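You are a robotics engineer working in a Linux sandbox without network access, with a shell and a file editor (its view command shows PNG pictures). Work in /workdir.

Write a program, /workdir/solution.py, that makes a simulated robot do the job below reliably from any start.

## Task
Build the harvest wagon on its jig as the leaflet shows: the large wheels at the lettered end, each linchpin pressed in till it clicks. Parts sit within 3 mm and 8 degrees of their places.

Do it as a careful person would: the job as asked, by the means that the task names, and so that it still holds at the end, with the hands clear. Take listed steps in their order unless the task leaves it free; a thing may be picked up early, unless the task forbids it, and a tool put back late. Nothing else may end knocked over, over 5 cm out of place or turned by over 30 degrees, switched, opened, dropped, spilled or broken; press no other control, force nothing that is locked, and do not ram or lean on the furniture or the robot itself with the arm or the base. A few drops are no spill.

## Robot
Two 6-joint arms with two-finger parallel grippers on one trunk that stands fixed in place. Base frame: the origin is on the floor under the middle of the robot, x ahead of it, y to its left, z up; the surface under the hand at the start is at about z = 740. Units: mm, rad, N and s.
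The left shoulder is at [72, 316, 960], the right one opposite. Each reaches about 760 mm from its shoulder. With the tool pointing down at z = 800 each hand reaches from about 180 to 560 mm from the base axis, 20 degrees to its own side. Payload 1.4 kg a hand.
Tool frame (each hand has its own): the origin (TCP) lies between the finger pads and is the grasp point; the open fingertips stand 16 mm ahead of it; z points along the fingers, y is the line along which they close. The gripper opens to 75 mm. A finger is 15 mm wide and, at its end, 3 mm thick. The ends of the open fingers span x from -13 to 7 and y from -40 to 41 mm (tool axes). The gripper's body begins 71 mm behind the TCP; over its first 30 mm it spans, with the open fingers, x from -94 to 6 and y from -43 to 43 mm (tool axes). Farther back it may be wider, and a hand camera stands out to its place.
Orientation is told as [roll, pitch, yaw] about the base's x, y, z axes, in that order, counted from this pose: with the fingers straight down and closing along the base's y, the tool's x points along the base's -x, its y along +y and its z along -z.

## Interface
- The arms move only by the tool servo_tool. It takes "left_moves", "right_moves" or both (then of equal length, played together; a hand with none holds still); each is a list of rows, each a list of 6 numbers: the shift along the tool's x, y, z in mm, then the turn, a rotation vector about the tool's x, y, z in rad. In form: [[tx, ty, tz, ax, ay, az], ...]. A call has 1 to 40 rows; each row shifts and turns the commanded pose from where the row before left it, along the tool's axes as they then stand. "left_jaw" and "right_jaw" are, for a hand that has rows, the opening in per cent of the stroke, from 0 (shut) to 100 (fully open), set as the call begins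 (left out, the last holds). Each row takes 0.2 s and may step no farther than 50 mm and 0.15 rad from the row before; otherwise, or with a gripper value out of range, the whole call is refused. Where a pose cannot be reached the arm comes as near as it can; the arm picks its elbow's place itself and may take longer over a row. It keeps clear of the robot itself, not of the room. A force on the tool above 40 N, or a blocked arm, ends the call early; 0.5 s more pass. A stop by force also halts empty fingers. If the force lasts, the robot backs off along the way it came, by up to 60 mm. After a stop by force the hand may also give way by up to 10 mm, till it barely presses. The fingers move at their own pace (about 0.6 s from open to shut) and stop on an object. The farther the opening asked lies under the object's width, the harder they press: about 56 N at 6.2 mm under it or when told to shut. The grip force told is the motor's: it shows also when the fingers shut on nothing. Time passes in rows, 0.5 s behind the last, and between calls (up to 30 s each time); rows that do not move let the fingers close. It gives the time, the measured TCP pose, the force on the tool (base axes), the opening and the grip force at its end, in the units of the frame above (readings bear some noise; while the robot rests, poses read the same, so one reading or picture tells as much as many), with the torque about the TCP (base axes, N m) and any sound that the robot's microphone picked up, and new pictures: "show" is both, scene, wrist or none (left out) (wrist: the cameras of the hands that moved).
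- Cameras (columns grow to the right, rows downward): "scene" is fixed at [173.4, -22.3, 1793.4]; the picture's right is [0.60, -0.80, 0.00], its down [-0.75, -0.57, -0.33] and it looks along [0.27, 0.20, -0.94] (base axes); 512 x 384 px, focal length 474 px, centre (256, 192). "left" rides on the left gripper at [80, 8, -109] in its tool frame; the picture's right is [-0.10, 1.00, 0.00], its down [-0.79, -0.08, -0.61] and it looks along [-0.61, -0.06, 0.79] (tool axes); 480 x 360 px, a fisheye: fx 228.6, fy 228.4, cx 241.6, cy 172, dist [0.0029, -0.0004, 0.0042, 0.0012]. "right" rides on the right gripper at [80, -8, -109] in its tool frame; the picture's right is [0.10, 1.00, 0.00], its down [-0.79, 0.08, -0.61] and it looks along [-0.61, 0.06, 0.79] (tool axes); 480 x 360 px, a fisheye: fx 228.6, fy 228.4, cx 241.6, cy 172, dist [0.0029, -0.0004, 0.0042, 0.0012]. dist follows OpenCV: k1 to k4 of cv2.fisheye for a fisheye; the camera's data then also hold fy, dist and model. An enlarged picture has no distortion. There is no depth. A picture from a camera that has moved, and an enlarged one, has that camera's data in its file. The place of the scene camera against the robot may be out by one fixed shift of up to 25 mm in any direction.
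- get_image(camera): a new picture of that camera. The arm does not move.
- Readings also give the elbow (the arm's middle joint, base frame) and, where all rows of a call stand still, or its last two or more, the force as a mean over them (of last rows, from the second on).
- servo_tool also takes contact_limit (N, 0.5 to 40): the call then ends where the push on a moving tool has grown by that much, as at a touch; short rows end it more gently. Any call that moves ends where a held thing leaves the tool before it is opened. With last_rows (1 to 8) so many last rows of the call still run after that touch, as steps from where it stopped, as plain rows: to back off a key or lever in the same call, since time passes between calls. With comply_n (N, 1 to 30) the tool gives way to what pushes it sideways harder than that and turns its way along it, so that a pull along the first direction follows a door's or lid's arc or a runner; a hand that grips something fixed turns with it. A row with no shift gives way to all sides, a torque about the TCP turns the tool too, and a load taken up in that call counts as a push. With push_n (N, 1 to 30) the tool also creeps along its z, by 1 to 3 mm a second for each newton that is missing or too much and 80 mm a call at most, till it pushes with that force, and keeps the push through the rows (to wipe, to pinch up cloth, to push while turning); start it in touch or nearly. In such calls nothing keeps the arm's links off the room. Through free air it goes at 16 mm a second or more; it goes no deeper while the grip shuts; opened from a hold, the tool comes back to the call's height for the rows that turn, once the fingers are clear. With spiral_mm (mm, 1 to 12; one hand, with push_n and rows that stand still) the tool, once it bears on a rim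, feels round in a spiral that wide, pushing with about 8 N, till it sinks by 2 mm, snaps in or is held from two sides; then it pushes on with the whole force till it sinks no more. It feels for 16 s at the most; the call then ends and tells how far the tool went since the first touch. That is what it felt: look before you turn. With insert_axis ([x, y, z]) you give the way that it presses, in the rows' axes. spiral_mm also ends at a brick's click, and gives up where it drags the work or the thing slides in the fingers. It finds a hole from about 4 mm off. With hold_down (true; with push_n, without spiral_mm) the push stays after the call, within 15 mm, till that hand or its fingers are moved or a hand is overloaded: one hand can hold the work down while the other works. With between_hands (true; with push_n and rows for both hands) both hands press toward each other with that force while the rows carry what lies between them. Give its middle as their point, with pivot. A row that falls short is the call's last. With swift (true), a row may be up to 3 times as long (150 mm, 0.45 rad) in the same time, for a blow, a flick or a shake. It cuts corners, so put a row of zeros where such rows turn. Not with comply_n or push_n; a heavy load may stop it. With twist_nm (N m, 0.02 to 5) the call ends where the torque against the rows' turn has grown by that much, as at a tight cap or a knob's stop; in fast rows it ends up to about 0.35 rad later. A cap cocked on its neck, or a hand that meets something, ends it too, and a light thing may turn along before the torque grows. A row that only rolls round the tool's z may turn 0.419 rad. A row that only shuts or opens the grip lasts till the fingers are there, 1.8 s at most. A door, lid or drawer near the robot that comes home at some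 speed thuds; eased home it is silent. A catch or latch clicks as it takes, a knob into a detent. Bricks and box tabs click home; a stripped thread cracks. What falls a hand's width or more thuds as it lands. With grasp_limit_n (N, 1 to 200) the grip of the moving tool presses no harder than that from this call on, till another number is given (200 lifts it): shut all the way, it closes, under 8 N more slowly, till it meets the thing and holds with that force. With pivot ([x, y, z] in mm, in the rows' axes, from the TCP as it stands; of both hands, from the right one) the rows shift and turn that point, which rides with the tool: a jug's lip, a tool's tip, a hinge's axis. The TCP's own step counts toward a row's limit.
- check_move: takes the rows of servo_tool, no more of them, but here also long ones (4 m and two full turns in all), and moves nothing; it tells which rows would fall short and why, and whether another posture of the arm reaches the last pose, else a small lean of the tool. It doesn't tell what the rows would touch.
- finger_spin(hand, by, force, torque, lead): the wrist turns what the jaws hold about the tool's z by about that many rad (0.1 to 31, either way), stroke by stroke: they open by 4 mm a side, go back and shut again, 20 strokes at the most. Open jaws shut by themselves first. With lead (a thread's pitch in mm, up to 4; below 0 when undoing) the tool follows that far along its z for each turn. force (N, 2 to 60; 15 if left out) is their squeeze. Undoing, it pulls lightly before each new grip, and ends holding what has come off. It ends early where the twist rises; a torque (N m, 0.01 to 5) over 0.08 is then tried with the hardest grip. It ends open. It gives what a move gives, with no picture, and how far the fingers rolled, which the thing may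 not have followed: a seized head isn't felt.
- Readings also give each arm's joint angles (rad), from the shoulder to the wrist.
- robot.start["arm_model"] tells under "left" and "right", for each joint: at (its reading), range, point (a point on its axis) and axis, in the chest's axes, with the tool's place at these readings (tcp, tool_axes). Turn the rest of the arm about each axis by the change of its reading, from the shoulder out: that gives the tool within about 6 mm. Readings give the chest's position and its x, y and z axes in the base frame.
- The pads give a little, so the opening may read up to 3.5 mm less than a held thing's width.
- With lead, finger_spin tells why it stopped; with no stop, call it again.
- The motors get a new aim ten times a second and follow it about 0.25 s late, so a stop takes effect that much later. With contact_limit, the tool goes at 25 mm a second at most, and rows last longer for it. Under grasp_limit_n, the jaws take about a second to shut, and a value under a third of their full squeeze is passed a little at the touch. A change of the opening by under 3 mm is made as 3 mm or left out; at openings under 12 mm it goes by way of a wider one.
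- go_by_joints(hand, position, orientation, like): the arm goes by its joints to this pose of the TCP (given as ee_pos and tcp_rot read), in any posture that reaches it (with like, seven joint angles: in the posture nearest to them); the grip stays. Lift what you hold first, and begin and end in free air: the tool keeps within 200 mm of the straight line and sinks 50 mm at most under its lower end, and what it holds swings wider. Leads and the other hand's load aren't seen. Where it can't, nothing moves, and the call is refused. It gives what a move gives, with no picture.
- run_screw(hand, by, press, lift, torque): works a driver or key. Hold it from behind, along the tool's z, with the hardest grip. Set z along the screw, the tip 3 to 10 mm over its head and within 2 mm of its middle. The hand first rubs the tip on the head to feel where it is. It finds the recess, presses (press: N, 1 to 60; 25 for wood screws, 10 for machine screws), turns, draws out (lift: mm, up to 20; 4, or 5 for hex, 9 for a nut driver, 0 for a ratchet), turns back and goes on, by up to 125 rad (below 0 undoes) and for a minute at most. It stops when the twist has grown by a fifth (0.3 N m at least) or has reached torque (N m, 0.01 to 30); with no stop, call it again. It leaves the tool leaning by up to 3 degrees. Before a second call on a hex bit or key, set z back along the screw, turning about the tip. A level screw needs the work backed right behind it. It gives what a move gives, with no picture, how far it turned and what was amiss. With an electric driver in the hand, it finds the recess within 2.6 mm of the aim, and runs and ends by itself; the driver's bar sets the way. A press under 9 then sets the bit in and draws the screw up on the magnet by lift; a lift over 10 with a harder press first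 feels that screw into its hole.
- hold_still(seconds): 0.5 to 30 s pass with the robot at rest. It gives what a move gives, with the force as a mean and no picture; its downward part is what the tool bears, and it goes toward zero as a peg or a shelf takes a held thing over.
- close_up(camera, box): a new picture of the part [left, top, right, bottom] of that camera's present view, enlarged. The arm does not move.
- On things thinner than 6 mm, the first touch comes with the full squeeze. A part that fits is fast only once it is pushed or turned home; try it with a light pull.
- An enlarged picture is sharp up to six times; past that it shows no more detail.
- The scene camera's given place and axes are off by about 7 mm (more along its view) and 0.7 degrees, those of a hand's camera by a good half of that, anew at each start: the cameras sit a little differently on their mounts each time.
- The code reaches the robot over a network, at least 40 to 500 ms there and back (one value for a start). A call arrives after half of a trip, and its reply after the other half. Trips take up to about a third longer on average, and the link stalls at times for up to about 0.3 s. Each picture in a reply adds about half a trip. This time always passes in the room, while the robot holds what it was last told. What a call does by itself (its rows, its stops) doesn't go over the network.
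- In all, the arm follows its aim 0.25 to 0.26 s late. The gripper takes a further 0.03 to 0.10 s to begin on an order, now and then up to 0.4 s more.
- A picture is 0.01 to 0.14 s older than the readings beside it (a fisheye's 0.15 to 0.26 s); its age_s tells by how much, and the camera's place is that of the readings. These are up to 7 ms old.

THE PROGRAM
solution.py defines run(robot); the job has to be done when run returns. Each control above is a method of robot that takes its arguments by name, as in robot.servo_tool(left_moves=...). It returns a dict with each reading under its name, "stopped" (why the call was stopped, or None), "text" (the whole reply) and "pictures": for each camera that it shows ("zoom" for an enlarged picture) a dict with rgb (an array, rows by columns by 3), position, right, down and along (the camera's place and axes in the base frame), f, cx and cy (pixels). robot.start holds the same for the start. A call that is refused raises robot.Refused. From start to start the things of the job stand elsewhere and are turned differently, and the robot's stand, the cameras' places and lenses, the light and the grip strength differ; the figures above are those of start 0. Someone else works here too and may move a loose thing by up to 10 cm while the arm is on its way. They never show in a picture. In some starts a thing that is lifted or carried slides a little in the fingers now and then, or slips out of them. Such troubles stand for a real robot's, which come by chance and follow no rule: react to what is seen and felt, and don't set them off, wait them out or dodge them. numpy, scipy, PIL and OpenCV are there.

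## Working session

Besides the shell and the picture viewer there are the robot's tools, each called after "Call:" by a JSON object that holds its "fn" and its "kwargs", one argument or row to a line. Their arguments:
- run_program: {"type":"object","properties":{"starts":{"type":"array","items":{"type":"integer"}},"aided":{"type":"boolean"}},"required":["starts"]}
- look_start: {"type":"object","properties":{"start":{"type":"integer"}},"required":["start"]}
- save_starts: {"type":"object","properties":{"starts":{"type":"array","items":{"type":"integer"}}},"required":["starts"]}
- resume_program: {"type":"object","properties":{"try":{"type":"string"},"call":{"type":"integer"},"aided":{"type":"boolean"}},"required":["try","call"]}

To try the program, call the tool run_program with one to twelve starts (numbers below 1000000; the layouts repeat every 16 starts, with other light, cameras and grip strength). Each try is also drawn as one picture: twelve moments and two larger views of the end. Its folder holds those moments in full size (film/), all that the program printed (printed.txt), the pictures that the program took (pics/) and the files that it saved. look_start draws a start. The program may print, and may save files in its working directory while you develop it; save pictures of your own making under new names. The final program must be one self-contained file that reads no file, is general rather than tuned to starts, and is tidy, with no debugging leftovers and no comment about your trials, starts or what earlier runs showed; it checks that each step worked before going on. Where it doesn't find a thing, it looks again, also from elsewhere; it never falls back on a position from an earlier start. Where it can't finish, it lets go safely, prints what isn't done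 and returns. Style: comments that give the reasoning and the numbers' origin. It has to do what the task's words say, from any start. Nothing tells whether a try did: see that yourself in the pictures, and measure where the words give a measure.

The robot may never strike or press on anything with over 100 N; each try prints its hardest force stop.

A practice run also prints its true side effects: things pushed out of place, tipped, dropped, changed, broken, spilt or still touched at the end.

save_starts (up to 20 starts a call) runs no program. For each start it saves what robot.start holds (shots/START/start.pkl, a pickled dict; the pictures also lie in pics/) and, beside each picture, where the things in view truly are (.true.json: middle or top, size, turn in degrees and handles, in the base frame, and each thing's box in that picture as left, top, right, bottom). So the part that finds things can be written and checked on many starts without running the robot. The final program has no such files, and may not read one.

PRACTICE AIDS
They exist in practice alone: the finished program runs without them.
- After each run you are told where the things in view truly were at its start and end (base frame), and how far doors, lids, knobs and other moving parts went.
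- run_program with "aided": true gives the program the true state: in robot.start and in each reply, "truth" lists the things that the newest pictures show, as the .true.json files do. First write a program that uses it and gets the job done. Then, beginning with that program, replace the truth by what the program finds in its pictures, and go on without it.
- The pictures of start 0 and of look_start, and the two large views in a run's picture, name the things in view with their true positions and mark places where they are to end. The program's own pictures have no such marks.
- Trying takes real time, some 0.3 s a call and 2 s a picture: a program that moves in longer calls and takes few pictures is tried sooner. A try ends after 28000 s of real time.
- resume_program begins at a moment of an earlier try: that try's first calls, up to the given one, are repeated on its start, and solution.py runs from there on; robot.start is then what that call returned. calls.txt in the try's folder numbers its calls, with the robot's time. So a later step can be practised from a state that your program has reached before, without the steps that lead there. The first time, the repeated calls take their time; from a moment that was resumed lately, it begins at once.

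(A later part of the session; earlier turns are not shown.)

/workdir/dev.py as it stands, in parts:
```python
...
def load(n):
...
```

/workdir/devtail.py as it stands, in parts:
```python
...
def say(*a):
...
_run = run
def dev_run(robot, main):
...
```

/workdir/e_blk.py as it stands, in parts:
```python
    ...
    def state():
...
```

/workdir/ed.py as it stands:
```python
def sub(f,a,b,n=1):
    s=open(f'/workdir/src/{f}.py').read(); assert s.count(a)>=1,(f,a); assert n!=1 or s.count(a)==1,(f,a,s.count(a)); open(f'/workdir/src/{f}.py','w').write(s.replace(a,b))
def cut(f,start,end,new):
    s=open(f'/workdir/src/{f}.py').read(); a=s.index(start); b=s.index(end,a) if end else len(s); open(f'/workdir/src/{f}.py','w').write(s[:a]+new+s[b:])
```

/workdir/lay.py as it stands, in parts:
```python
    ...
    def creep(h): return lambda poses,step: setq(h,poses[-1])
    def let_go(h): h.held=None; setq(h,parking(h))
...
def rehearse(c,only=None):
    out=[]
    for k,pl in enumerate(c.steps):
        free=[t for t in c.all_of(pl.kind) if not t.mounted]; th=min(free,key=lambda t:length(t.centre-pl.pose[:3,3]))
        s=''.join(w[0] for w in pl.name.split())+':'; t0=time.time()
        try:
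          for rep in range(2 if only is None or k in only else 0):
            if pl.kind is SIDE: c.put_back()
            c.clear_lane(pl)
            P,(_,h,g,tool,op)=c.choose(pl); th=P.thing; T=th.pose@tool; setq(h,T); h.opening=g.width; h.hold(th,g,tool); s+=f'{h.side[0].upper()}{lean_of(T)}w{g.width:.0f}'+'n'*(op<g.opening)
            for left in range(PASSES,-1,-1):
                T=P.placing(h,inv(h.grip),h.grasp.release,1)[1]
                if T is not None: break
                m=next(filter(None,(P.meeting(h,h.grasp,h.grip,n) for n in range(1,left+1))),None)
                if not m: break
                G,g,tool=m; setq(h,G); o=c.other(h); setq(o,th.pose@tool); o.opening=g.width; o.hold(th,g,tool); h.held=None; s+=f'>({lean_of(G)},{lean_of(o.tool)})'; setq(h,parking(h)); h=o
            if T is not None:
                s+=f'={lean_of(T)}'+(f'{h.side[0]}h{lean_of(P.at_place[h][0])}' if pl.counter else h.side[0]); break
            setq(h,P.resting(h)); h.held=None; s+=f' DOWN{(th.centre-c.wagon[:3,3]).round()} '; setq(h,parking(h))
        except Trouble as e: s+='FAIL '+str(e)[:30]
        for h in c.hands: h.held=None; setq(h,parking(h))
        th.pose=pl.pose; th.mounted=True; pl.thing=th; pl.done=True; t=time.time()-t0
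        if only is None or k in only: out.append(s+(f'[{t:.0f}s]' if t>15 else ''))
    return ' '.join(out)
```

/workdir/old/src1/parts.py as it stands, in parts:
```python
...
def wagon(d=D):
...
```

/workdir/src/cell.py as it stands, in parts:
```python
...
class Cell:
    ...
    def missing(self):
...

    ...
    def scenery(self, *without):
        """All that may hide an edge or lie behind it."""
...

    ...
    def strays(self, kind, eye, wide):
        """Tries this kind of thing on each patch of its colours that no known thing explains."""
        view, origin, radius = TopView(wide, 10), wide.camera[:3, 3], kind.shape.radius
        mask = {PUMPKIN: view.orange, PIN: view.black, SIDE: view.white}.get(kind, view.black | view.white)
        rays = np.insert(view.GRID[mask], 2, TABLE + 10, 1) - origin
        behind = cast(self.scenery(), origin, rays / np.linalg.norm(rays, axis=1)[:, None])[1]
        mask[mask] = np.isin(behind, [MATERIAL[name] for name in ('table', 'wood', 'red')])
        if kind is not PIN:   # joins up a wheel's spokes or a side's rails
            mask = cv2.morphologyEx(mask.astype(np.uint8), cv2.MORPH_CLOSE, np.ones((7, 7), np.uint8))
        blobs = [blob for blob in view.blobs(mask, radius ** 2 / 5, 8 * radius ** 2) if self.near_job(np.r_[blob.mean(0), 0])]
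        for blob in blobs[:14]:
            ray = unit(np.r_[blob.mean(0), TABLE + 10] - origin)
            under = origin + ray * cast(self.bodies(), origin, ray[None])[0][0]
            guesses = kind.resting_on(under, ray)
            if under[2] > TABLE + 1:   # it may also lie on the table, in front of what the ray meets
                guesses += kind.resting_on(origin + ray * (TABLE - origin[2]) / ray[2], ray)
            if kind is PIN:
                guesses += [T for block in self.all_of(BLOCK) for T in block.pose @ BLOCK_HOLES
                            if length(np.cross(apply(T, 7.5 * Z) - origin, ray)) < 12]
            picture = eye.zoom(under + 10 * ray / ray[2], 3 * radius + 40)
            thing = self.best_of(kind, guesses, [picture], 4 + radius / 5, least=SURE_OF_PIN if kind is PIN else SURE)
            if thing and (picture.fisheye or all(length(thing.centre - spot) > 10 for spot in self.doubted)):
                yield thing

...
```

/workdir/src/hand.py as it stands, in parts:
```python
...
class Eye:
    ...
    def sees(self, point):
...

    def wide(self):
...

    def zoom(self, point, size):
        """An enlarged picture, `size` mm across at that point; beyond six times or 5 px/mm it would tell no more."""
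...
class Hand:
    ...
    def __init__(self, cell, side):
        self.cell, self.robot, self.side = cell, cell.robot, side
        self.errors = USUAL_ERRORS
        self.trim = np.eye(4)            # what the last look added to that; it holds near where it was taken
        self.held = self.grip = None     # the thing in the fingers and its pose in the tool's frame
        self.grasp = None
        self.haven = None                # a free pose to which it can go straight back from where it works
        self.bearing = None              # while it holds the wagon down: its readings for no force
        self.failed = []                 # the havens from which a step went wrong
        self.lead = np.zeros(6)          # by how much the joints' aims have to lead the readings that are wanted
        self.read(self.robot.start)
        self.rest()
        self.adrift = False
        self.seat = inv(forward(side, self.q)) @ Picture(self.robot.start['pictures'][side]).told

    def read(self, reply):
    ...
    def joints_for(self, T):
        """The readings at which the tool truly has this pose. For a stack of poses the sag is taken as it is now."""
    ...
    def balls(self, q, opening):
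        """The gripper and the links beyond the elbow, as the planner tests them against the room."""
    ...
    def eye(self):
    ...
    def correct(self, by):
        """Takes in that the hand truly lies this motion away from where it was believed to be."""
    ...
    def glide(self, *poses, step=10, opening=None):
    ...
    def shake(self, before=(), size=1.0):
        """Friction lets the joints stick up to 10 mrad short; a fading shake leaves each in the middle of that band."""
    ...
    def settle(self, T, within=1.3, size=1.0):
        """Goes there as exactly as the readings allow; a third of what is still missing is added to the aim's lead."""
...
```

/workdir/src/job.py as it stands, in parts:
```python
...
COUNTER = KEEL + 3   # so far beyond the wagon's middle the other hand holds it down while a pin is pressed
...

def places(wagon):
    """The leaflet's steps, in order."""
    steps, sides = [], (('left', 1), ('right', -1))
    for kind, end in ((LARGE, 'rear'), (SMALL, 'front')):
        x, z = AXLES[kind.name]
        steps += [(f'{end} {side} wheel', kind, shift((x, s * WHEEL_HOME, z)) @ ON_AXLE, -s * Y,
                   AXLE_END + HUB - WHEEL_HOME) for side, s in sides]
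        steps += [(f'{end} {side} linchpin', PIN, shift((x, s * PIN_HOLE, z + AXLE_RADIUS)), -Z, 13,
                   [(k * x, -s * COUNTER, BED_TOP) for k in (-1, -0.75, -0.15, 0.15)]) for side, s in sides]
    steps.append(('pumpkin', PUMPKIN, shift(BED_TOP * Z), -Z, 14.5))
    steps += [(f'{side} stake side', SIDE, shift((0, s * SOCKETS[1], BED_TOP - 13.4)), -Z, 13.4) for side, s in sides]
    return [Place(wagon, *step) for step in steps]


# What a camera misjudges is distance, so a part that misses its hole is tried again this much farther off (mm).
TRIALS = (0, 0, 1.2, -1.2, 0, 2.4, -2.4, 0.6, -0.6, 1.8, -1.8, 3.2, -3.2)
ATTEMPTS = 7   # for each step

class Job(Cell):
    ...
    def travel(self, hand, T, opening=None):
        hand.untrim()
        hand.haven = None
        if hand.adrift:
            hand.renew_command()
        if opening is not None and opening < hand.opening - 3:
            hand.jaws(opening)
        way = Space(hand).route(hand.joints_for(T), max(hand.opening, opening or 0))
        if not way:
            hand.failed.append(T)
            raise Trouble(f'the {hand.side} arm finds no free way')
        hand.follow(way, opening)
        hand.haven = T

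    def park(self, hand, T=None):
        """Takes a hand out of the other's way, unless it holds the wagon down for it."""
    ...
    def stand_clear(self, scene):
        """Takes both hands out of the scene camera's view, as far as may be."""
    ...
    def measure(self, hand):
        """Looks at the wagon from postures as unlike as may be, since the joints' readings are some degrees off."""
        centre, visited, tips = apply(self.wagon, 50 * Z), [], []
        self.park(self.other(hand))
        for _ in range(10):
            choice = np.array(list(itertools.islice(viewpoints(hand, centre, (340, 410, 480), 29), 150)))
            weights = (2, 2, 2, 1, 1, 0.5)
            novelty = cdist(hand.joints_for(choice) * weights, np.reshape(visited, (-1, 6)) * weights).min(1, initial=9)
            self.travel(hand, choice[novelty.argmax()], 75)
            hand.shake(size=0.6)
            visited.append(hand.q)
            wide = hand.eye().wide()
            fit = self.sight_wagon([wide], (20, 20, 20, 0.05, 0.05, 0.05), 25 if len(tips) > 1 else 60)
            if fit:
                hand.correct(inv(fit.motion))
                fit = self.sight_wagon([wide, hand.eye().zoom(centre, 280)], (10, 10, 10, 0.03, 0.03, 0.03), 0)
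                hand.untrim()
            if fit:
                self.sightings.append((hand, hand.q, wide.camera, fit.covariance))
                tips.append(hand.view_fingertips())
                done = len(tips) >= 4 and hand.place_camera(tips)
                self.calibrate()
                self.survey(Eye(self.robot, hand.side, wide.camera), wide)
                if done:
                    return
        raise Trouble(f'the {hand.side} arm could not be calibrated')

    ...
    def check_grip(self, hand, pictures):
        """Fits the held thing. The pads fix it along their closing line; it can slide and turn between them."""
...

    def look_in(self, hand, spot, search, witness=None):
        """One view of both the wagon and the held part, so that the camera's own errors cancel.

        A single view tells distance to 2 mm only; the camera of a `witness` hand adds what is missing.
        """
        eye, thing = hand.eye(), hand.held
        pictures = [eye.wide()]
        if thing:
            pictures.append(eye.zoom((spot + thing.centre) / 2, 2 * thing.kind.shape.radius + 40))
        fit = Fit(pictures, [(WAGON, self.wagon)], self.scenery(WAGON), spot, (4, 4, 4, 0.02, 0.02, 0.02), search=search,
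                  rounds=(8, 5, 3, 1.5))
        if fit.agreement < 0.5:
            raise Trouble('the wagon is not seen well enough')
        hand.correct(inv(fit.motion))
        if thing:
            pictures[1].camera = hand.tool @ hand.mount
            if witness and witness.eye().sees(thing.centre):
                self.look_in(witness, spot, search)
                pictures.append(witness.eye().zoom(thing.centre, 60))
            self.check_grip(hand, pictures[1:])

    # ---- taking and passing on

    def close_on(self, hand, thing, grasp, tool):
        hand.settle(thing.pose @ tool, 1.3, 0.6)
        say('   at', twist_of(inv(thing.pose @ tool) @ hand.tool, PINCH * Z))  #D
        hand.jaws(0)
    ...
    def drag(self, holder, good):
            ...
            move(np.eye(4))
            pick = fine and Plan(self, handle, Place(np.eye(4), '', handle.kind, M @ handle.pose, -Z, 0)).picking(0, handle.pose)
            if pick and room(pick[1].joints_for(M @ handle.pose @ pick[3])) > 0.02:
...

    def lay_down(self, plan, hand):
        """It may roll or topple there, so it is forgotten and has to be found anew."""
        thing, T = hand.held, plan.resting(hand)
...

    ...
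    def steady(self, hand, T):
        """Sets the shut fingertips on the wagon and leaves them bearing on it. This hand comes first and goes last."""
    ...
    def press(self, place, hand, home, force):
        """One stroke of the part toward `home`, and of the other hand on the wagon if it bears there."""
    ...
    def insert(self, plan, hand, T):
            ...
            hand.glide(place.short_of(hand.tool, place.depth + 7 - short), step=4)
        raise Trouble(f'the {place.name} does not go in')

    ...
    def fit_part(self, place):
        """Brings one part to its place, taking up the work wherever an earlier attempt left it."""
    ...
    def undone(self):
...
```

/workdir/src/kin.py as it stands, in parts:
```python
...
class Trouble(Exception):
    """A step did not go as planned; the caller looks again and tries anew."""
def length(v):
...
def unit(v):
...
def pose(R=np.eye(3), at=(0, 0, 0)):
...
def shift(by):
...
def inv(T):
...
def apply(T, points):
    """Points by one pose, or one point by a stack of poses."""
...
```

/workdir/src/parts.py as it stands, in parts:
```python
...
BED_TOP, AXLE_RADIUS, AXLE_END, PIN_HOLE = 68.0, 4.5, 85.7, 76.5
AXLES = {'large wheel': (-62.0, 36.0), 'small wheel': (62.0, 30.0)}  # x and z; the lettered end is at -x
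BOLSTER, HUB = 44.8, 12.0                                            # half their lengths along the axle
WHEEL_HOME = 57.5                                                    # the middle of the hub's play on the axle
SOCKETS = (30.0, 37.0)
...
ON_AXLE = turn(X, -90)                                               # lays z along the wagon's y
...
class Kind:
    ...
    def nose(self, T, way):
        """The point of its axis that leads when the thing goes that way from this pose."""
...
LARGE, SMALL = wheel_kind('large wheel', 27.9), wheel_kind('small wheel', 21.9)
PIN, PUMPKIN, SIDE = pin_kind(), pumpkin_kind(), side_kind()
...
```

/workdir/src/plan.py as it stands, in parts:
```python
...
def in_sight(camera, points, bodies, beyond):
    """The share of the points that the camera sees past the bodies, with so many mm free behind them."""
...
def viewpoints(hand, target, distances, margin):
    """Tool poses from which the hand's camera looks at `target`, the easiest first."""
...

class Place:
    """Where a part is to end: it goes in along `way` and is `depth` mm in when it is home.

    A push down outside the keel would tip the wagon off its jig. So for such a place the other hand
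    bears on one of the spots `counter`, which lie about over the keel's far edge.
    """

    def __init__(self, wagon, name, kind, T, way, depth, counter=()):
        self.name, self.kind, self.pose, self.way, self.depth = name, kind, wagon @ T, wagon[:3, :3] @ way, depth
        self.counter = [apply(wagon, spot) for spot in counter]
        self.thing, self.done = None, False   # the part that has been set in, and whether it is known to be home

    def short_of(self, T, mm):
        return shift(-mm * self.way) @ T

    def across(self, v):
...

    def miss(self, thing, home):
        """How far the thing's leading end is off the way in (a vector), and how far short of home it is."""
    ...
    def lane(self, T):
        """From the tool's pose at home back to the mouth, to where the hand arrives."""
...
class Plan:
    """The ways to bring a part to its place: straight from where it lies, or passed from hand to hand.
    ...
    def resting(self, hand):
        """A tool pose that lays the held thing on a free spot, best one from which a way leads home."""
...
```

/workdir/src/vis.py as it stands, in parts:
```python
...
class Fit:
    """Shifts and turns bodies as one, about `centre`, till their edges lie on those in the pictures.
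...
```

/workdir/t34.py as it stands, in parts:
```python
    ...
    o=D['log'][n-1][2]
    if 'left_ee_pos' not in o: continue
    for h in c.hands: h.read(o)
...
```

```bash
cd /workdir && cat > p1.py <<'EOF'
from ed import *
sub('cell','(picture.fisheye or all(','(wide.fisheye or all(')
sub('hand','''        self.failed = []   ''','''        self.watching = False            # whether its camera looks on at the other hand's work
        self.failed = []   ''')
cut('plan','''class Place:''','''    def short_of(self''','''class Place:
    """Where a part is to end: it goes in along `way`, is `depth` mm in when it is home, and may seem `slack` mm short.

    A pin secures the `wheel` of another place. A push down on it, outside the keel, would tip the wagon off its jig.
    So the other hand bears on one of the spots `counter`, which lie about over the keel's far edge.
    """

    def __init__(self, wagon, name, kind, T, way, depth, slack, wheel=None, counter=()):
        self.name, self.kind, self.pose, self.way = name, kind, wagon @ T, wagon[:3, :3] @ way
        self.depth, self.slack, self.wheel = depth, slack, wheel
        self.counter = [apply(wagon, spot) for spot in counter]
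        self.thing, self.done = None, False   # the part that has been set in, and whether it is known to be home

''')
cut('job','''def places(wagon):''','''# What a camera misjudges''','''def places(wagon):
    """The leaflet's steps, in order. Depth is seen to 3 mm from above, and better from aside or by two cameras."""
    steps, sides = [], (('left', 1), ('right', -1))
    for kind, end in ((LARGE, 'rear'), (SMALL, 'front')):
        x, z = AXLES[kind.name]
        wheels = [Place(wagon, f'{end} {side} wheel', kind, shift((x, s * WHEEL_HOME, z)) @ ON_AXLE, -s * Y,
                        AXLE_END + HUB - WHEEL_HOME, 1.5) for side, s in sides]
        steps += wheels + [Place(wagon, f'{end} {side} linchpin', PIN, shift((x, s * PIN_HOLE, z + AXLE_RADIUS)), -Z, 13, 0.7,
                                 wheel, [(k * x, -s * COUNTER, BED_TOP) for k in (-1, -0.75, -0.15, 0.15)])
                           for (side, s), wheel in zip(sides, wheels)]
    steps.append(Place(wagon, 'pumpkin', PUMPKIN, shift(BED_TOP * Z), -Z, 14.5, 3))
    return steps + [Place(wagon, f'{side} stake side', SIDE, shift((0, s * SOCKETS[1], BED_TOP - 13.4)), -Z, 13.4, 3)
                    for side, s in sides]


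''')
sub('job',"M @ handle.pose, -Z, 0))","M @ handle.pose, -Z, 0, 0))")
sub('job','''        hand.haven = None
        if hand.adrift''','''        hand.haven, hand.watching = None, False
        if hand.adrift''')
cut('job','''    def look_in(self''','''        eye, thing = hand.eye(), hand.held''','''    def look_in(self, hand, spot, search):
        """One view of both the wagon and the held part, so that the camera's own errors cancel.

        A single view tells distance to some millimetres only; if the other hand is watching, it adds what is missing.
        """
''')
sub('job','''        eye, thing = hand.eye(), hand.held
''','''        eye, thing, witness = hand.eye(), hand.held, self.other(hand)
''')
cut('job','''            if witness and witness.eye()''','''    # ---- taking and passing on''','''            if witness.watching and witness.eye().sees(thing.centre):
                self.look_in(witness, spot, search)
                pictures.append(witness.eye().zoom(thing.centre, 2 * thing.kind.shape.radius + 30))
            self.check_grip(hand, pictures[1:])

    def watch(self, hand, thing):
        """Brings the free hand to where it sees the thing at 40 degrees or more from the other's line of sight."""
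        sight = unit(thing.centre - self.other(hand).eye().lens.camera[:3, 3])
        points, bodies = apply(thing.pose, thing.kind.balls[::5, :3]), self.scenery(thing, hand)
        for T in viewpoints(hand, thing.centre, (230, 320), 29):
            camera = T @ hand.mount
            if unit(thing.centre - camera[:3, 3]) @ sight < 0.77 and in_sight(camera, points, bodies, -1) > 0.6:
                say('watch', camera[:3, 3] - thing.centre)  #D
                self.travel(hand, T, 75)
                hand.shake(size=0.6)
                self.look_in(hand, thing.centre, 8)
                hand.watching = True
                return

    def check_wheel(self, hand, place):
        """A wheel may slide on its axle. From 3 mm out, the cone under the pin's head no longer pushes it back."""
        wheel = place.thing
        fit = Fit([hand.eye().zoom(wheel.centre, 100)], [wheel.body], self.scenery(wheel), wheel.centre,
                  (0.5, 5, 0.5, 0.02, 0.02, 0.02), self.wagon[:3, :3], search=8, rounds=(8, 5, 3, 1.5))
        short = (place.pose - fit.motion @ wheel.pose)[:3, 3] @ place.way
        say('   wheel short', round(short, 2))  #D
        if fit.agreement > 0.5 and fit.count > 30 and short > 2.8:
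            wheel.pose, place.done = fit.motion @ wheel.pose, False
            raise Trouble(f'the {place.name} has slid out')

''')
cut('job','''    def lay_down(self''','''        self.park(self.other(hand))
        say('lay down\'''','''    def lay_down(self, hand):
        """It may roll or topple there, so it is forgotten and has to be found anew."""
        thing = hand.held
        T = Plan(self, thing, next(place for place in self.undone() if place.kind is thing.kind)).resting(hand)
''')
sub('job','self.lay_down(plan, hand)','self.lay_down(hand)',2)
sub('job','''        say('   bear',''','''        hand.watching = True
        say('   bear',''')
cut('job','''    def insert(self''','''    def press_home(self''','''    def insert(self, plan, hand, T):
        place, thing, other = plan.place, plan.thing, self.other(hand)
        home, clicks = T @ hand.grip, self.clicks
        spot = apply(place.short_of(home, place.depth), thing.kind.nose(home, place.way))
        say('insert', place.name, hand.side, 'lean', np.degrees(np.arccos(-T[2, 2])).round(), 'q', hand.joints_for(T))  #D

        def tool(short):
            return place.short_of(home, short) @ inv(hand.grip)

        if place.counter:
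            self.steady(other, plan.at_place[hand][0])
        self.park(other)
        self.travel(hand, place.lane(T)[-1])
        hand.shake()
        self.look_in(hand, spot, 8)
        if place.wheel:
            self.check_wheel(hand, place.wheel)
        drift = np.zeros(3)   # the way in which the part has strayed in the misses so far
        for n, trial in enumerate(TRIALS):
            hand.haven = tool(place.depth + 6)
            hand.settle(hand.haven)
            if n == 1 and not other.watching:
                self.watch(other, thing)
            self.look_in(hand, spot, 2)
            place.miss(thing, home)  #D
            aim = trial * unit(place.across(spot - hand.eye().lens.camera[:3, 3]))
            hand.creep([shift(aim - drift) @ tool(place.depth + mm) for mm in (3, -9)], 0.6)
            place.miss(thing, home)  #D
            self.look_in(hand, spot, 3)
            off, short = place.miss(thing, home)
            drift += (off - aim) / 4
            if short < place.depth - 0.8 and length(off) < 2.5 + abs(trial) / 2:
                hand.correct(shift(-off))   # the hole now tells where the part is
                self.press(place, hand, home, 4)
                self.look_in(hand, spot, 3)
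                off, short = place.miss(thing, home)
                if self.clicks > clicks or (short < place.depth - 3.5 and length(off) < 4):
                    return self.press_home(place, hand, home, clicks)
            say('   NOT IN')  #D
            hand.glide(place.short_of(hand.tool, place.depth + 7 - short), step=4)
        raise Trouble(f'the {place.name} does not go in')

''')
sub('job','''short < (0.7 if place.counter else 2)
''','''short < place.slack
        self.park(self.other(hand))
''')
sub('job','''        thing, plan = place.thing, Plan(self, place.thing, place)
''','''        self.empty_hands()
        thing, plan = place.thing, Plan(self, place.thing, place)
''')
sub('job','''        self.look_in(hand, place.pose[:3, 3], 3)
        self.press_home(place, hand, T @ hand.grip''','''        self.look_in(hand, place.pose[:3, 3], 3)
        if place.wheel:
            self.check_wheel(hand, place.wheel)
        self.press_home(place, hand, T @ hand.grip''')
sub('job','''    # ---- putting in place
''','''    def empty_hands(self):
        for hand in self.hands:
            if hand.held:
                self.lay_down(hand)

    # ---- putting in place
''')
sub('job','''        if place.thing in self.things:
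            return place.done or''','''        if place.wheel:
            self.fit_part(place.wheel)
        if place.thing in self.things:
            return place.done or''')
cut('job','''        for hand in self.hands:
            if hand.held:
                self.lay_down(Plan(''','''def run(robot)''','''        self.empty_hands()
        self.stand_clear(self.scene)


''')
sub('job','ATTEMPTS = 7 ','ATTEMPTS = 8 ')
EOF
python3 p1.py && sed -i 's/setq(h,P.resting(h))/setq(h,P.resting(h))/' lay.py && cat > e_test.py <<'EOF'
# wheel left out on purpose; side witness
def main(job):
    global Job
    y=job.robot.start['left_ee_pos'][1]
    mode=MODE(job)
    und=job.undone; job.undone=lambda: [p for p in und() if job.steps.index(p) in mode[0]]
    ph=job.press_home; cw=job.check_wheel; state=dict(n=0,c=0)
    def press_home(place,hand,home,clicks):
        if place.kind is LARGE and state['n']==0:
            state['n']=1; place.thing=hand.held; hand.held.mounted=True; place.done=True; th=hand.held
            hand.creep([place.short_of(home,4.6)@inv(hand.grip)],0.6); hand.settle(place.short_of(home,4.6)@inv(hand.grip),0.5,0.5); job.look_in(hand,place.pose[:3,3],3); place.miss(th,home)
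            job.park(job.other(hand)); job.let_go(hand); th.pose=home; return
        return ph(place,hand,home,clicks)
    def check_wheel(hand,place):
        state['c']+=1
        if state['c']>mode[1]: cw(hand,place)
    job.press_home=press_home; job.check_wheel=check_wheel
    Job=lambda robot: job
    _run(job.robot)
def run(robot): dev_run(robot,main)
EOF
python3 - <<'EOF'
import pickle,glob
for s in (110,116,118,119,121,124):
    D=pickle.load(open(f'/workdir/runs/037_start{s}/log.pkl','rb')); print(s,[d for t,d in D['snaps'] if t=='prep'][0]['wagon'][:3,3], D['log'][0][2].get('right_ee_pos'), D['log'][0][2].get('left_ee_pos'))
EOF
cat build.py
```

```text
110 [582.02272094 134.45383469 740.        ] [399.1, -299.5, 883.9] [277.8, 503.9, 1013.6]
116 [466.92690769 254.43978305 740.        ] [398.0, -298.1, 883.4] [279.3, 520.3, 1010.8]
118 [416.9220197  -24.02260628 740.        ] [287.0, -170.2, 1007.5] [251.7, 332.3, 1012.0]
119 [475.12830195 216.9368566  740.        ] [398.7, -301.1, 883.3] [277.1, 519.1, 1011.9]
121 [482.44864104  55.98208275 740.        ] [286.4, -429.5, 1005.0] [274.4, 427.4, 1011.2]
124 [424.88319144 -23.81091406 740.        ] [267.0, -461.5, 1005.7] [280.0, 346.0, 1009.8]
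import sys,os,re
src=''.join(open(f'/workdir/src/{f}.py').read() for f in 'kin vis parts hand cell plan job'.split())
if len(sys.argv)>1:
    src+=open('/workdir/devtail.py').read()+open(sys.argv[1]).read()
    for a in sys.argv[2:]: src+='\n'+a+'\n'
else:
    src=''.join(l for l in src.splitlines(True) if not l.rstrip().endswith('#D'))
compile(src,'solution.py','exec')
open('/workdir/solution.py','w').write(src); print(src.count('\n'),'lines')
```

```bash
cd /workdir && python3 - <<'EOF'
s=open('e_test.py').read()
s=s.replace("    mode=MODE(job)\n","").replace("mode[0]","MODE(job)[0]").replace("mode[1]","MODE(job)[1]")
s+='''def MODE(job):
    x,y=job.wagon[:2,3]
    return ([8,9],0) if x<421 else ([0,2],0) if y<0 else ([0,2],1) if y>240 else ([8,9,10],0)
'''
open('e_test.py','w').write(s)
EOF
python3 build.py e_test.py
```

```text
2260 lines
```

Call:
{"fn": "run_program", "kwargs": {
  "starts": [116,118,119,121,124]
}}

```text
start 116: the program ran to its end; ended at 333 s after 168 calls; force stops 0; side effects: none; picture: runs/038_start116/film.png
truly, at the start (base frame, mm): large wheel middle [514.0, 443.0, 775.0], turned -160.0 degrees; small wheel middle [618.0, 480.0, 769.0], turned 19.0 degrees; stake side middle [549.0, 519.0, 769.0], turned -70.0 degrees; large wheel middle [426.0, 132.0, 775.0], turned 176.0 degrees; small wheel middle [536.0, 125.0, 769.0], turned -3.0 degrees; stake side middle [481.0, 68.0, 769.0], turned -94.0 degrees; wagon pumpkin middle [479.0, -38.0, 766.0], turned -89.0 degrees; linchpin middle [320.0, 292.0, 757.0], turned -90.0 degrees; linchpin middle [392.0, 416.0, 745.0], turned -149.0 degrees; linchpin middle [285.0, 201.0, 745.0], turned -123.0 degrees; linchpin middle [283.0, 135.0, 745.0], turned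 -106.0 degrees; brown kit box front wall middle [430.0, -273.0, 741.0], turned to -0.0 degrees (shut 90.0, open 0.0); brown kit box wall top middle [430.0, -245.0, 741.0], turned to -0.0 degrees (shut 90.0, open 0.0); brown kit box right front ear middle [319.0, -271.0, 741.0], turned to -0.0 degrees (shut 90.0, open 0.0); brown kit box inner wall middle [430.0, -218.0, 741.0], turned to 0.0 degrees (shut 90.0, open 0.0); brown kit box middle [430.0, -378.0, 741.0], turned 180.0 degrees
truly, at the end (base frame, mm): large wheel middle [417.0, 327.0, 775.0], turned 0.0 degrees; small wheel middle [618.0, 480.0, 769.0], turned 19.0 degrees; stake side middle [549.0, 519.0, 769.0], turned -70.0 degrees; large wheel middle [426.0, 132.0, 775.0], turned 176.0 degrees; small wheel middle [536.0, 125.0, 769.0], turned -3.0 degrees; stake side middle [481.0, 68.0, 769.0], turned -94.0 degrees; wagon pumpkin middle [479.0, -38.0, 766.0], turned -89.0 degrees; linchpin middle [416.0, 346.0, 782.0], turned -65.0 degrees; linchpin middle [392.0, 416.0, 745.0], turned -149.0 degrees; linchpin middle [285.0, 201.0, 745.0], turned -123.0 degrees; linchpin middle [283.0, 135.0, 745.0], turned -106.0 degrees; brown kit box right front ear middle [319.0, -271.0, 741.0], turned to -0.0 degrees (shut 90.0, open 0.0); brown kit box right side middle [319.0, -378.0, 741.0], turned to 0.0 degrees (shut 90.0, open 0.0); brown kit box front wall middle [430.0, -273.0, 741.0], turned to -0.0 degrees (shut 90.0, open 0.0); brown kit box wall top middle [430.0, -245.0, 741.0], turned to -0.0 degrees (shut 90.0, open 0.0); brown kit box inner wall middle [430.0, -218.0, 741.0], turned to 0.0 degrees (shut 90.0, open 0.0)
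truly, parts that move: brown kit box front wall turns from 90 (shut) to 0 (open) degrees: -0 at the start, -0 to -0 on the way, -0 at the end; brown kit box wall top turns from 90 (shut) to 0 (open) degrees: -0 at the start, -0 to -0 on the way, -0 at the end; brown kit box right front ear turns from 90 (shut) to 0 (open) degrees: -0 at the start, -0 to -0 on the way, -0 at the end; brown kit box inner wall turns from 90 (shut) to 0 (open) degrees: 0 at the start, 0 to 0 on the way, 0 at the end; brown kit box right side turns from 90 (shut) to 0 (open) degrees: 0 at the start, 0 to 0 on the way, 0 at the end
The wagon is built.

start 118: the program ran to its end; ended at 390 s after 190 calls; force stops 0; side effects: none; picture: runs/038_start118/film.png
truly, at the start (base frame, mm): large wheel middle [331.0, 103.0, 775.0], turned -174.0 degrees; small wheel middle [441.0, 114.0, 769.0], turned 6.0 degrees; stake side middle [383.0, 169.0, 769.0], turned -84.0 degrees; large wheel middle [324.0, -194.0, 775.0], turned -178.0 degrees; small wheel middle [434.0, -190.0, 769.0], turned 2.0 degrees; stake side middle [384.0, -252.0, 769.0], turned -88.0 degrees; wagon pumpkin middle [591.0, -276.0, 766.0], turned -6.0 degrees; linchpin middle [230.0, 120.0, 745.0], turned 28.0 degrees; linchpin middle [231.0, 79.0, 745.0], turned 137.0 degrees; linchpin middle [216.0, -92.0, 745.0], turned 137.0 degrees; linchpin middle [246.0, -161.0, 745.0], turned 35.0 degrees; linchpin block middle [270.0, -30.0, 748.0], turned -90.0 degrees; wheel rack middle [383.0, -222.0, 748.0], turned -88.0 degrees; wagon bed middle [457.0, -30.0, 805.0], turned -90.0 degrees; wheel rack middle [386.0, 139.0, 748.0], turned -84.0 degrees; brown kit box inner wall middle [380.0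, -518.0, 741.0], turned to 0.0 degrees (shut 90.0, open 0.0)
truly, at the end (base frame, mm): large wheel middle [331.0, 103.0, 775.0], turned -175.0 degrees; small wheel middle [440.0, 114.0, 769.0], turned 6.0 degrees; stake side middle [430.0, 7.0, 821.0], turned -90.0 degrees; large wheel middle [324.0, -194.0, 775.0], turned -178.0 degrees; small wheel middle [434.0, -190.0, 769.0], turned 2.0 degrees; stake side middle [384.0, -252.0, 769.0], turned -88.0 degrees; wagon pumpkin middle [430.0, -29.0, 834.0], turned -142.0 degrees; linchpin middle [216.0, -92.0, 745.0], turned 137.0 degrees; linchpin middle [246.0, -161.0, 745.0], turned 35.0 degrees; brown kit box right front ear middle [269.0, -571.0, 741.0], turned to -0.0 degrees (shut 90.0, open 0.0); brown kit box right side middle [269.0, -678.0, 741.0], turned to 0.0 degrees (shut 90.0, open 0.0); wheel rack middle [386.0, 139.0, 748.0], turned -84.0 degrees; brown kit box inner wall middle [380.0, -518.0, 741.0], turned to 0.0 degrees (shut 90.0, open 0.0); brown kit box wall top middle [380.0, -545.0, 741.0], turned to -0.0 degrees (shut 90.0, open 0.0); brown kit box front wall middle [380.0, -573.0, 741.0], turned to -0.0 degrees (shut 90.0, open 0.0); brown kit box right back ear middle [269.0, -784.0, 741.0], turned to 0.0 degrees (shut 90.0, open 0.0)
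truly, parts that move: brown kit box inner wall turns from 90 (shut) to 0 (open) degrees: 0 at the start, 0 to 0 on the way, 0 at the end; brown kit box right front ear turns from 90 (shut) to 0 (open) degrees: -0 at the start, -0 to -0 on the way, -0 at the end; brown kit box wall top turns from 90 (shut) to 0 (open) degrees: -0 at the start, -0 to -0 on the way, -0 at the end; brown kit box front wall turns from 90 (shut) to 0 (open) degrees: -0 at the start, -0 to -0 on the way, -0 at the end; brown kit box left front ear turns from 90 (shut) to 0 (open) degrees: -0 at the start, -0 to -0 on the way, -0 at the end; brown kit box right side turns from 90 (shut) to 0 (open) degrees: 0 at the start, 0 to 0 on the way, 0 at the end; brown kit box right back ear turns from 90 (shut) to 0 (open) degrees: 0 at the start, 0 to 0 on the way, 0 at the end
pumpkin: the pumpkin is not where it was
The wagon is built.

start 119: the program ran to its end; ended at 517 s after 227 calls; force stops 0; side effects: none; picture: runs/038_start119/film.png
truly, at the start (base frame, mm): large wheel middle [375.0, 437.0, 775.0], turned 152.0 degrees; small wheel middle [472.0, 385.0, 769.0], turned -28.0 degrees; stake side middle [454.0, 463.0, 769.0], turned -118.0 degrees; large wheel middle [338.0, 89.0, 775.0], turned 174.0 degrees; small wheel middle [447.0, 77.0, 769.0], turned -6.0 degrees; stake side middle [389.0, 23.0, 769.0], turned -96.0 degrees; wagon pumpkin middle [602.0, -37.0, 766.0], turned 43.0 degrees; linchpin middle [254.0, 383.0, 745.0], turned -157.0 degrees; linchpin middle [305.0, 375.0, 745.0], turned 89.0 degrees; linchpin middle [324.0, 220.0, 757.0], turned -89.0 degrees; linchpin middle [294.0, 197.0, 745.0], turned 176.0 degrees; brown kit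 box wall top middle [430.0, -295.0, 741.0], turned to -0.0 degrees (shut 90.0, open 0.0); brown kit box front wall middle [430.0, -323.0, 741.0], turned to -0.0 degrees (shut 90.0, open 0.0); brown kit box inner wall middle [430.0, -268.0, 741.0], turned to 0.0 degrees (shut 90.0, open 0.0); brown kit box right front ear middle [319.0, -321.0, 741.0], turned to -0.0 degrees (shut 90.0, open 0.0); brown kit box middle [430.0, -428.0, 741.0], turned 180.0 degrees
truly, at the end (base frame, mm): large wheel middle [375.0, 437.0, 775.0], turned 151.0 degrees; small wheel middle [472.0, 385.0, 769.0], turned -27.0 degrees; stake side middle [479.0, 257.0, 821.0], turned -89.0 degrees; large wheel middle [338.0, 89.0, 775.0], turned 174.0 degrees; small wheel middle [447.0, 77.0, 769.0], turned -7.0 degrees; stake side middle [478.0, 183.0, 821.0], turned -90.0 degrees; wagon pumpkin middle [479.0, 221.0, 834.0], turned 82.0 degrees; linchpin middle [254.0, 383.0, 745.0], turned -157.0 degrees; linchpin middle [305.0, 375.0, 745.0], turned 89.0 degrees; linchpin middle [324.0, 220.0, 757.0], turned -89.0 degrees; linchpin middle [294.0, 197.0, 745.0], turned 176.0 degrees; brown kit box right front ear middle [319.0, -321.0, 741.0], turned to -0.0 degrees (shut 90.0, open 0.0); brown kit box right side middle [319.0, -428.0, 741.0], turned to 0.0 degrees (shut 90.0, open 0.0); brown kit box wall top middle [430.0, -295.0, 741.0], turned to -0.0 degrees (shut 90.0, open 0.0); brown kit box front wall middle [430.0, -323.0, 741.0], turned to -0.0 degrees (shut 90.0, open 0.0); brown kit box inner wall middle [430.0, -268.0, 741.0], turned to 0.0 degrees (shut 90.0, open 0.0)
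truly, parts that move: brown kit box wall top turns from 90 (shut) to 0 (open) degrees: -0 at the start, -0 to -0 on the way, -0 at the end; brown kit box front wall turns from 90 (shut) to 0 (open) degrees: -0 at the start, -0 to -0 on the way, -0 at the end; brown kit box inner wall turns from 90 (shut) to 0 (open) degrees: 0 at the start, 0 to 0 on the way, 0 at the end; brown kit box right front ear turns from 90 (shut) to 0 (open) degrees: -0 at the start, -0 to -0 on the way, -0 at the end; brown kit box right side turns from 90 (shut) to 0 (open) degrees: 0 at the start, 0 to 0 on the way, 0 at the end; brown kit box left front ear turns from 90 (shut) to 0 (open) degrees: -0 at the start, -0 to -0 on the way, -0 at the end
The wagon is built.

start 121: the program ran to its end; ended at 1913 s after 981 calls; force stops 0; side effects: none; picture: runs/038_start121/film.png
truly, at the start (base frame, mm): large wheel middle [468.0, 234.0, 775.0], turned 173.0 degrees; small wheel middle [577.0, 222.0, 769.0], turned -7.0 degrees; stake side middle [532.0, 287.0, 769.0], turned -97.0 degrees; large wheel middle [389.0, -66.0, 775.0], turned 172.0 degrees; small wheel middle [498.0, -82.0, 769.0], turned -8.0 degrees; stake side middle [438.0, -134.0, 769.0], turned -98.0 degrees; wagon pumpkin middle [610.0, -155.0, 766.0], turned -173.0 degrees; linchpin middle [316.0, 224.0, 745.0], turned 47.0 degrees; linchpin middle [366.0, 261.0, 745.0], turned -129.0 degrees; linchpin middle [261.0, 26.0, 745.0], turned 169.0 degrees; linchpin middle [288.0, -73.0, 745.0], turned -131.0 degrees; brown kit box right front ear middle [319.0, -471.0, 741.0], turned to -0.0 degrees (shut 90.0, open 0.0); linchpin block middle [320.0, 70.0, 748.0], turned -90.0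 degrees; brown kit box inner wall middle [430.0, -418.0, 741.0], turned to 0.0 degrees (shut 90.0, open 0.0); brown kit box wall top middle [430.0, -445.0, 741.0], turned to -0.0 degrees (shut 90.0, open 0.0); brown kit box front wall middle [430.0, -473.0, 741.0], turned to -0.0 degrees (shut 90.0, open 0.0)
truly, at the end (base frame, mm): large wheel middle [467.0, 234.0, 775.0], turned 173.0 degrees; small wheel middle [577.0, 222.0, 769.0], turned -6.0 degrees; stake side middle [482.0, 107.0, 821.0], turned -90.0 degrees; large wheel middle [389.0, -67.0, 775.0], turned 172.0 degrees; small wheel middle [498.0, -83.0, 769.0], turned -9.0 degrees; stake side middle [481.0, 33.0, 821.0], turned -90.0 degrees; wagon pumpkin middle [481.0, 70.0, 834.0], turned -60.0 degrees; linchpin middle [316.0, 224.0, 745.0], turned 47.0 degrees; linchpin middle [366.0, 261.0, 745.0], turned -129.0 degrees; linchpin middle [261.0, 26.0, 745.0], turned 169.0 degrees; linchpin middle [288.0, -73.0, 745.0], turned -131.0 degrees; brown kit box right front ear middle [319.0, -471.0, 741.0], turned to -0.0 degrees (shut 90.0, open 0.0); brown kit box inner wall middle [430.0, -418.0, 741.0], turned to 0.0 degrees (shut 90.0, open 0.0); brown kit box wall top middle [430.0, -445.0, 741.0], turned to -0.0 degrees (shut 90.0, open 0.0); brown kit box front wall middle [430.0, -473.0, 741.0], turned to -0.0 degrees (shut 90.0, open 0.0); brown kit box right side middle [319.0, -578.0, 741.0], turned to 0.0 degrees (shut 90.0, open 0.0)
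truly, parts that move: brown kit box right front ear turns from 90 (shut) to 0 (open) degrees: -0 at the start, -0 to -0 on the way, -0 at the end; brown kit box inner wall turns from 90 (shut) to 0 (open) degrees: 0 at the start, 0 to 0 on the way, 0 at the end; brown kit box wall top turns from 90 (shut) to 0 (open) degrees: -0 at the start, -0 to -0 on the way, -0 at the end; brown kit box front wall turns from 90 (shut) to 0 (open) degrees: -0 at the start, -0 to -0 on the way, -0 at the end; brown kit box right side turns from 90 (shut) to 0 (open) degrees: 0 at the start, 0 to 0 on the way, 0 at the end; brown kit box left front ear turns from 90 (shut) to 0 (open) degrees: -0 at the start, -0 to -0 on the way, -0 at the end; brown kit box left side turns from 90 (shut) to 0 (open) degrees: 0 at the start, 0 to 0 on the way, 0 at the end; brown kit box right back ear turns from 90 (shut) to 0 (open) degrees: 0 at the start, 0 to 0 on the way, 0 at the end
pumpkin: stopped in row 6 (right hand): the held thing left the tool; the commanded pose is now the measured one
pumpkin: no pumpkin can be found and reached
pumpkin: the pumpkin does not go in
pumpkin: the pumpkin does not go in
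pumpkin: the pumpkin does not go in
pumpkin: the pumpkin has to be taken anew
pumpkin: the pumpkin is not where it was
The wagon is built.

start 124: the program ran to its end; ended at 493 s after 218 calls; force stops 0; side effects: none; picture: runs/038_start124/film.png
truly, at the start (base frame, mm): large wheel middle [396.0, 152.0, 775.0], turned -173.0 degrees; small wheel middle [505.0, 166.0, 769.0], turned 7.0 degrees; stake side middle [446.0, 219.0, 769.0], turned -83.0 degrees; large wheel middle [336.0, -201.0, 775.0], turned 178.0 degrees; small wheel middle [446.0, -204.0, 769.0], turned -1.0 degrees; stake side middle [393.0, -263.0, 769.0], turned -92.0 degrees; wagon pumpkin middle [560.0, -184.0, 766.0], turned 16.0 degrees; linchpin middle [301.0, 138.0, 745.0], turned 78.0 degrees; linchpin middle [224.0, 102.0, 745.0], turned -117.0 degrees; linchpin middle [232.0, -173.0, 745.0], turned 89.0 degrees; linchpin middle [308.0, 2.0, 745.0], turned -67.0 degrees; brown kit box right front ear middle [269.0, -571.0, 741.0], turned to -0.0 degrees (shut 90.0, open 0.0); brown kit box inner wall middle [380.0, -518.0, 741.0], turned to 0.0 degrees (shut 90.0, open 0.0); brown kit box wall top middle [380.0, -545.0, 741.0], turned to -0.0 degrees (shut 90.0, open 0.0); wheel rack middle [450.0, 189.0, 748.0], turned -83.0 degrees; wagon bed middle [457.0, -30.0, 805.0], turned -90.0 degrees
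truly, at the end (base frame, mm): large wheel middle [396.0, 152.0, 775.0], turned -173.0 degrees; small wheel middle [505.0, 166.0, 769.0], turned 7.0 degrees; stake side middle [446.0, 219.0, 769.0], turned -83.0 degrees; large wheel middle [368.0, 27.0, 775.0], turned 1.0 degrees; small wheel middle [446.0, -204.0, 769.0], turned -1.0 degrees; stake side middle [393.0, -263.0, 769.0], turned -91.0 degrees; wagon pumpkin middle [560.0, -184.0, 766.0], turned 16.0 degrees; linchpin middle [468.0, 67.0, 745.0], turned 149.0 degrees; linchpin middle [368.0, 46.0, 782.0], turned 62.0 degrees; linchpin middle [232.0, -173.0, 745.0], turned 89.0 degrees; linchpin middle [308.0, 2.0, 745.0], turned -67.0 degrees; brown kit box inner wall middle [380.0, -518.0, 741.0], turned to 0.0 degrees (shut 90.0, open 0.0); brown kit box right front ear middle [269.0, -571.0, 741.0], turned to -0.0 degrees (shut 90.0, open 0.0); brown kit box wall top middle [380.0, -545.0, 741.0], turned to -0.0 degrees (shut 90.0, open 0.0); brown kit box front wall middle [380.0, -573.0, 741.0], turned to -0.0 degrees (shut 90.0, open 0.0); wheel rack middle [450.0, 189.0, 748.0], turned -83.0 degrees
truly, parts that move: brown kit box right front ear turns from 90 (shut) to 0 (open) degrees: -0 at the start, -0 to -0 on the way, -0 at the end; brown kit box inner wall turns from 90 (shut) to 0 (open) degrees: 0 at the start, 0 to 0 on the way, 0 at the end; brown kit box wall top turns from 90 (shut) to 0 (open) degrees: -0 at the start, -0 to -0 on the way, -0 at the end; brown kit box front wall turns from 90 (shut) to 0 (open) degrees: -0 at the start, -0 to -0 on the way, -0 at the end; brown kit box right side turns from 90 (shut) to 0 (open) degrees: 0 at the start, 0 to 0 on the way, 0 at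 the end
rear left linchpin: the rear left wheel has slid out
The wagon is built.
```

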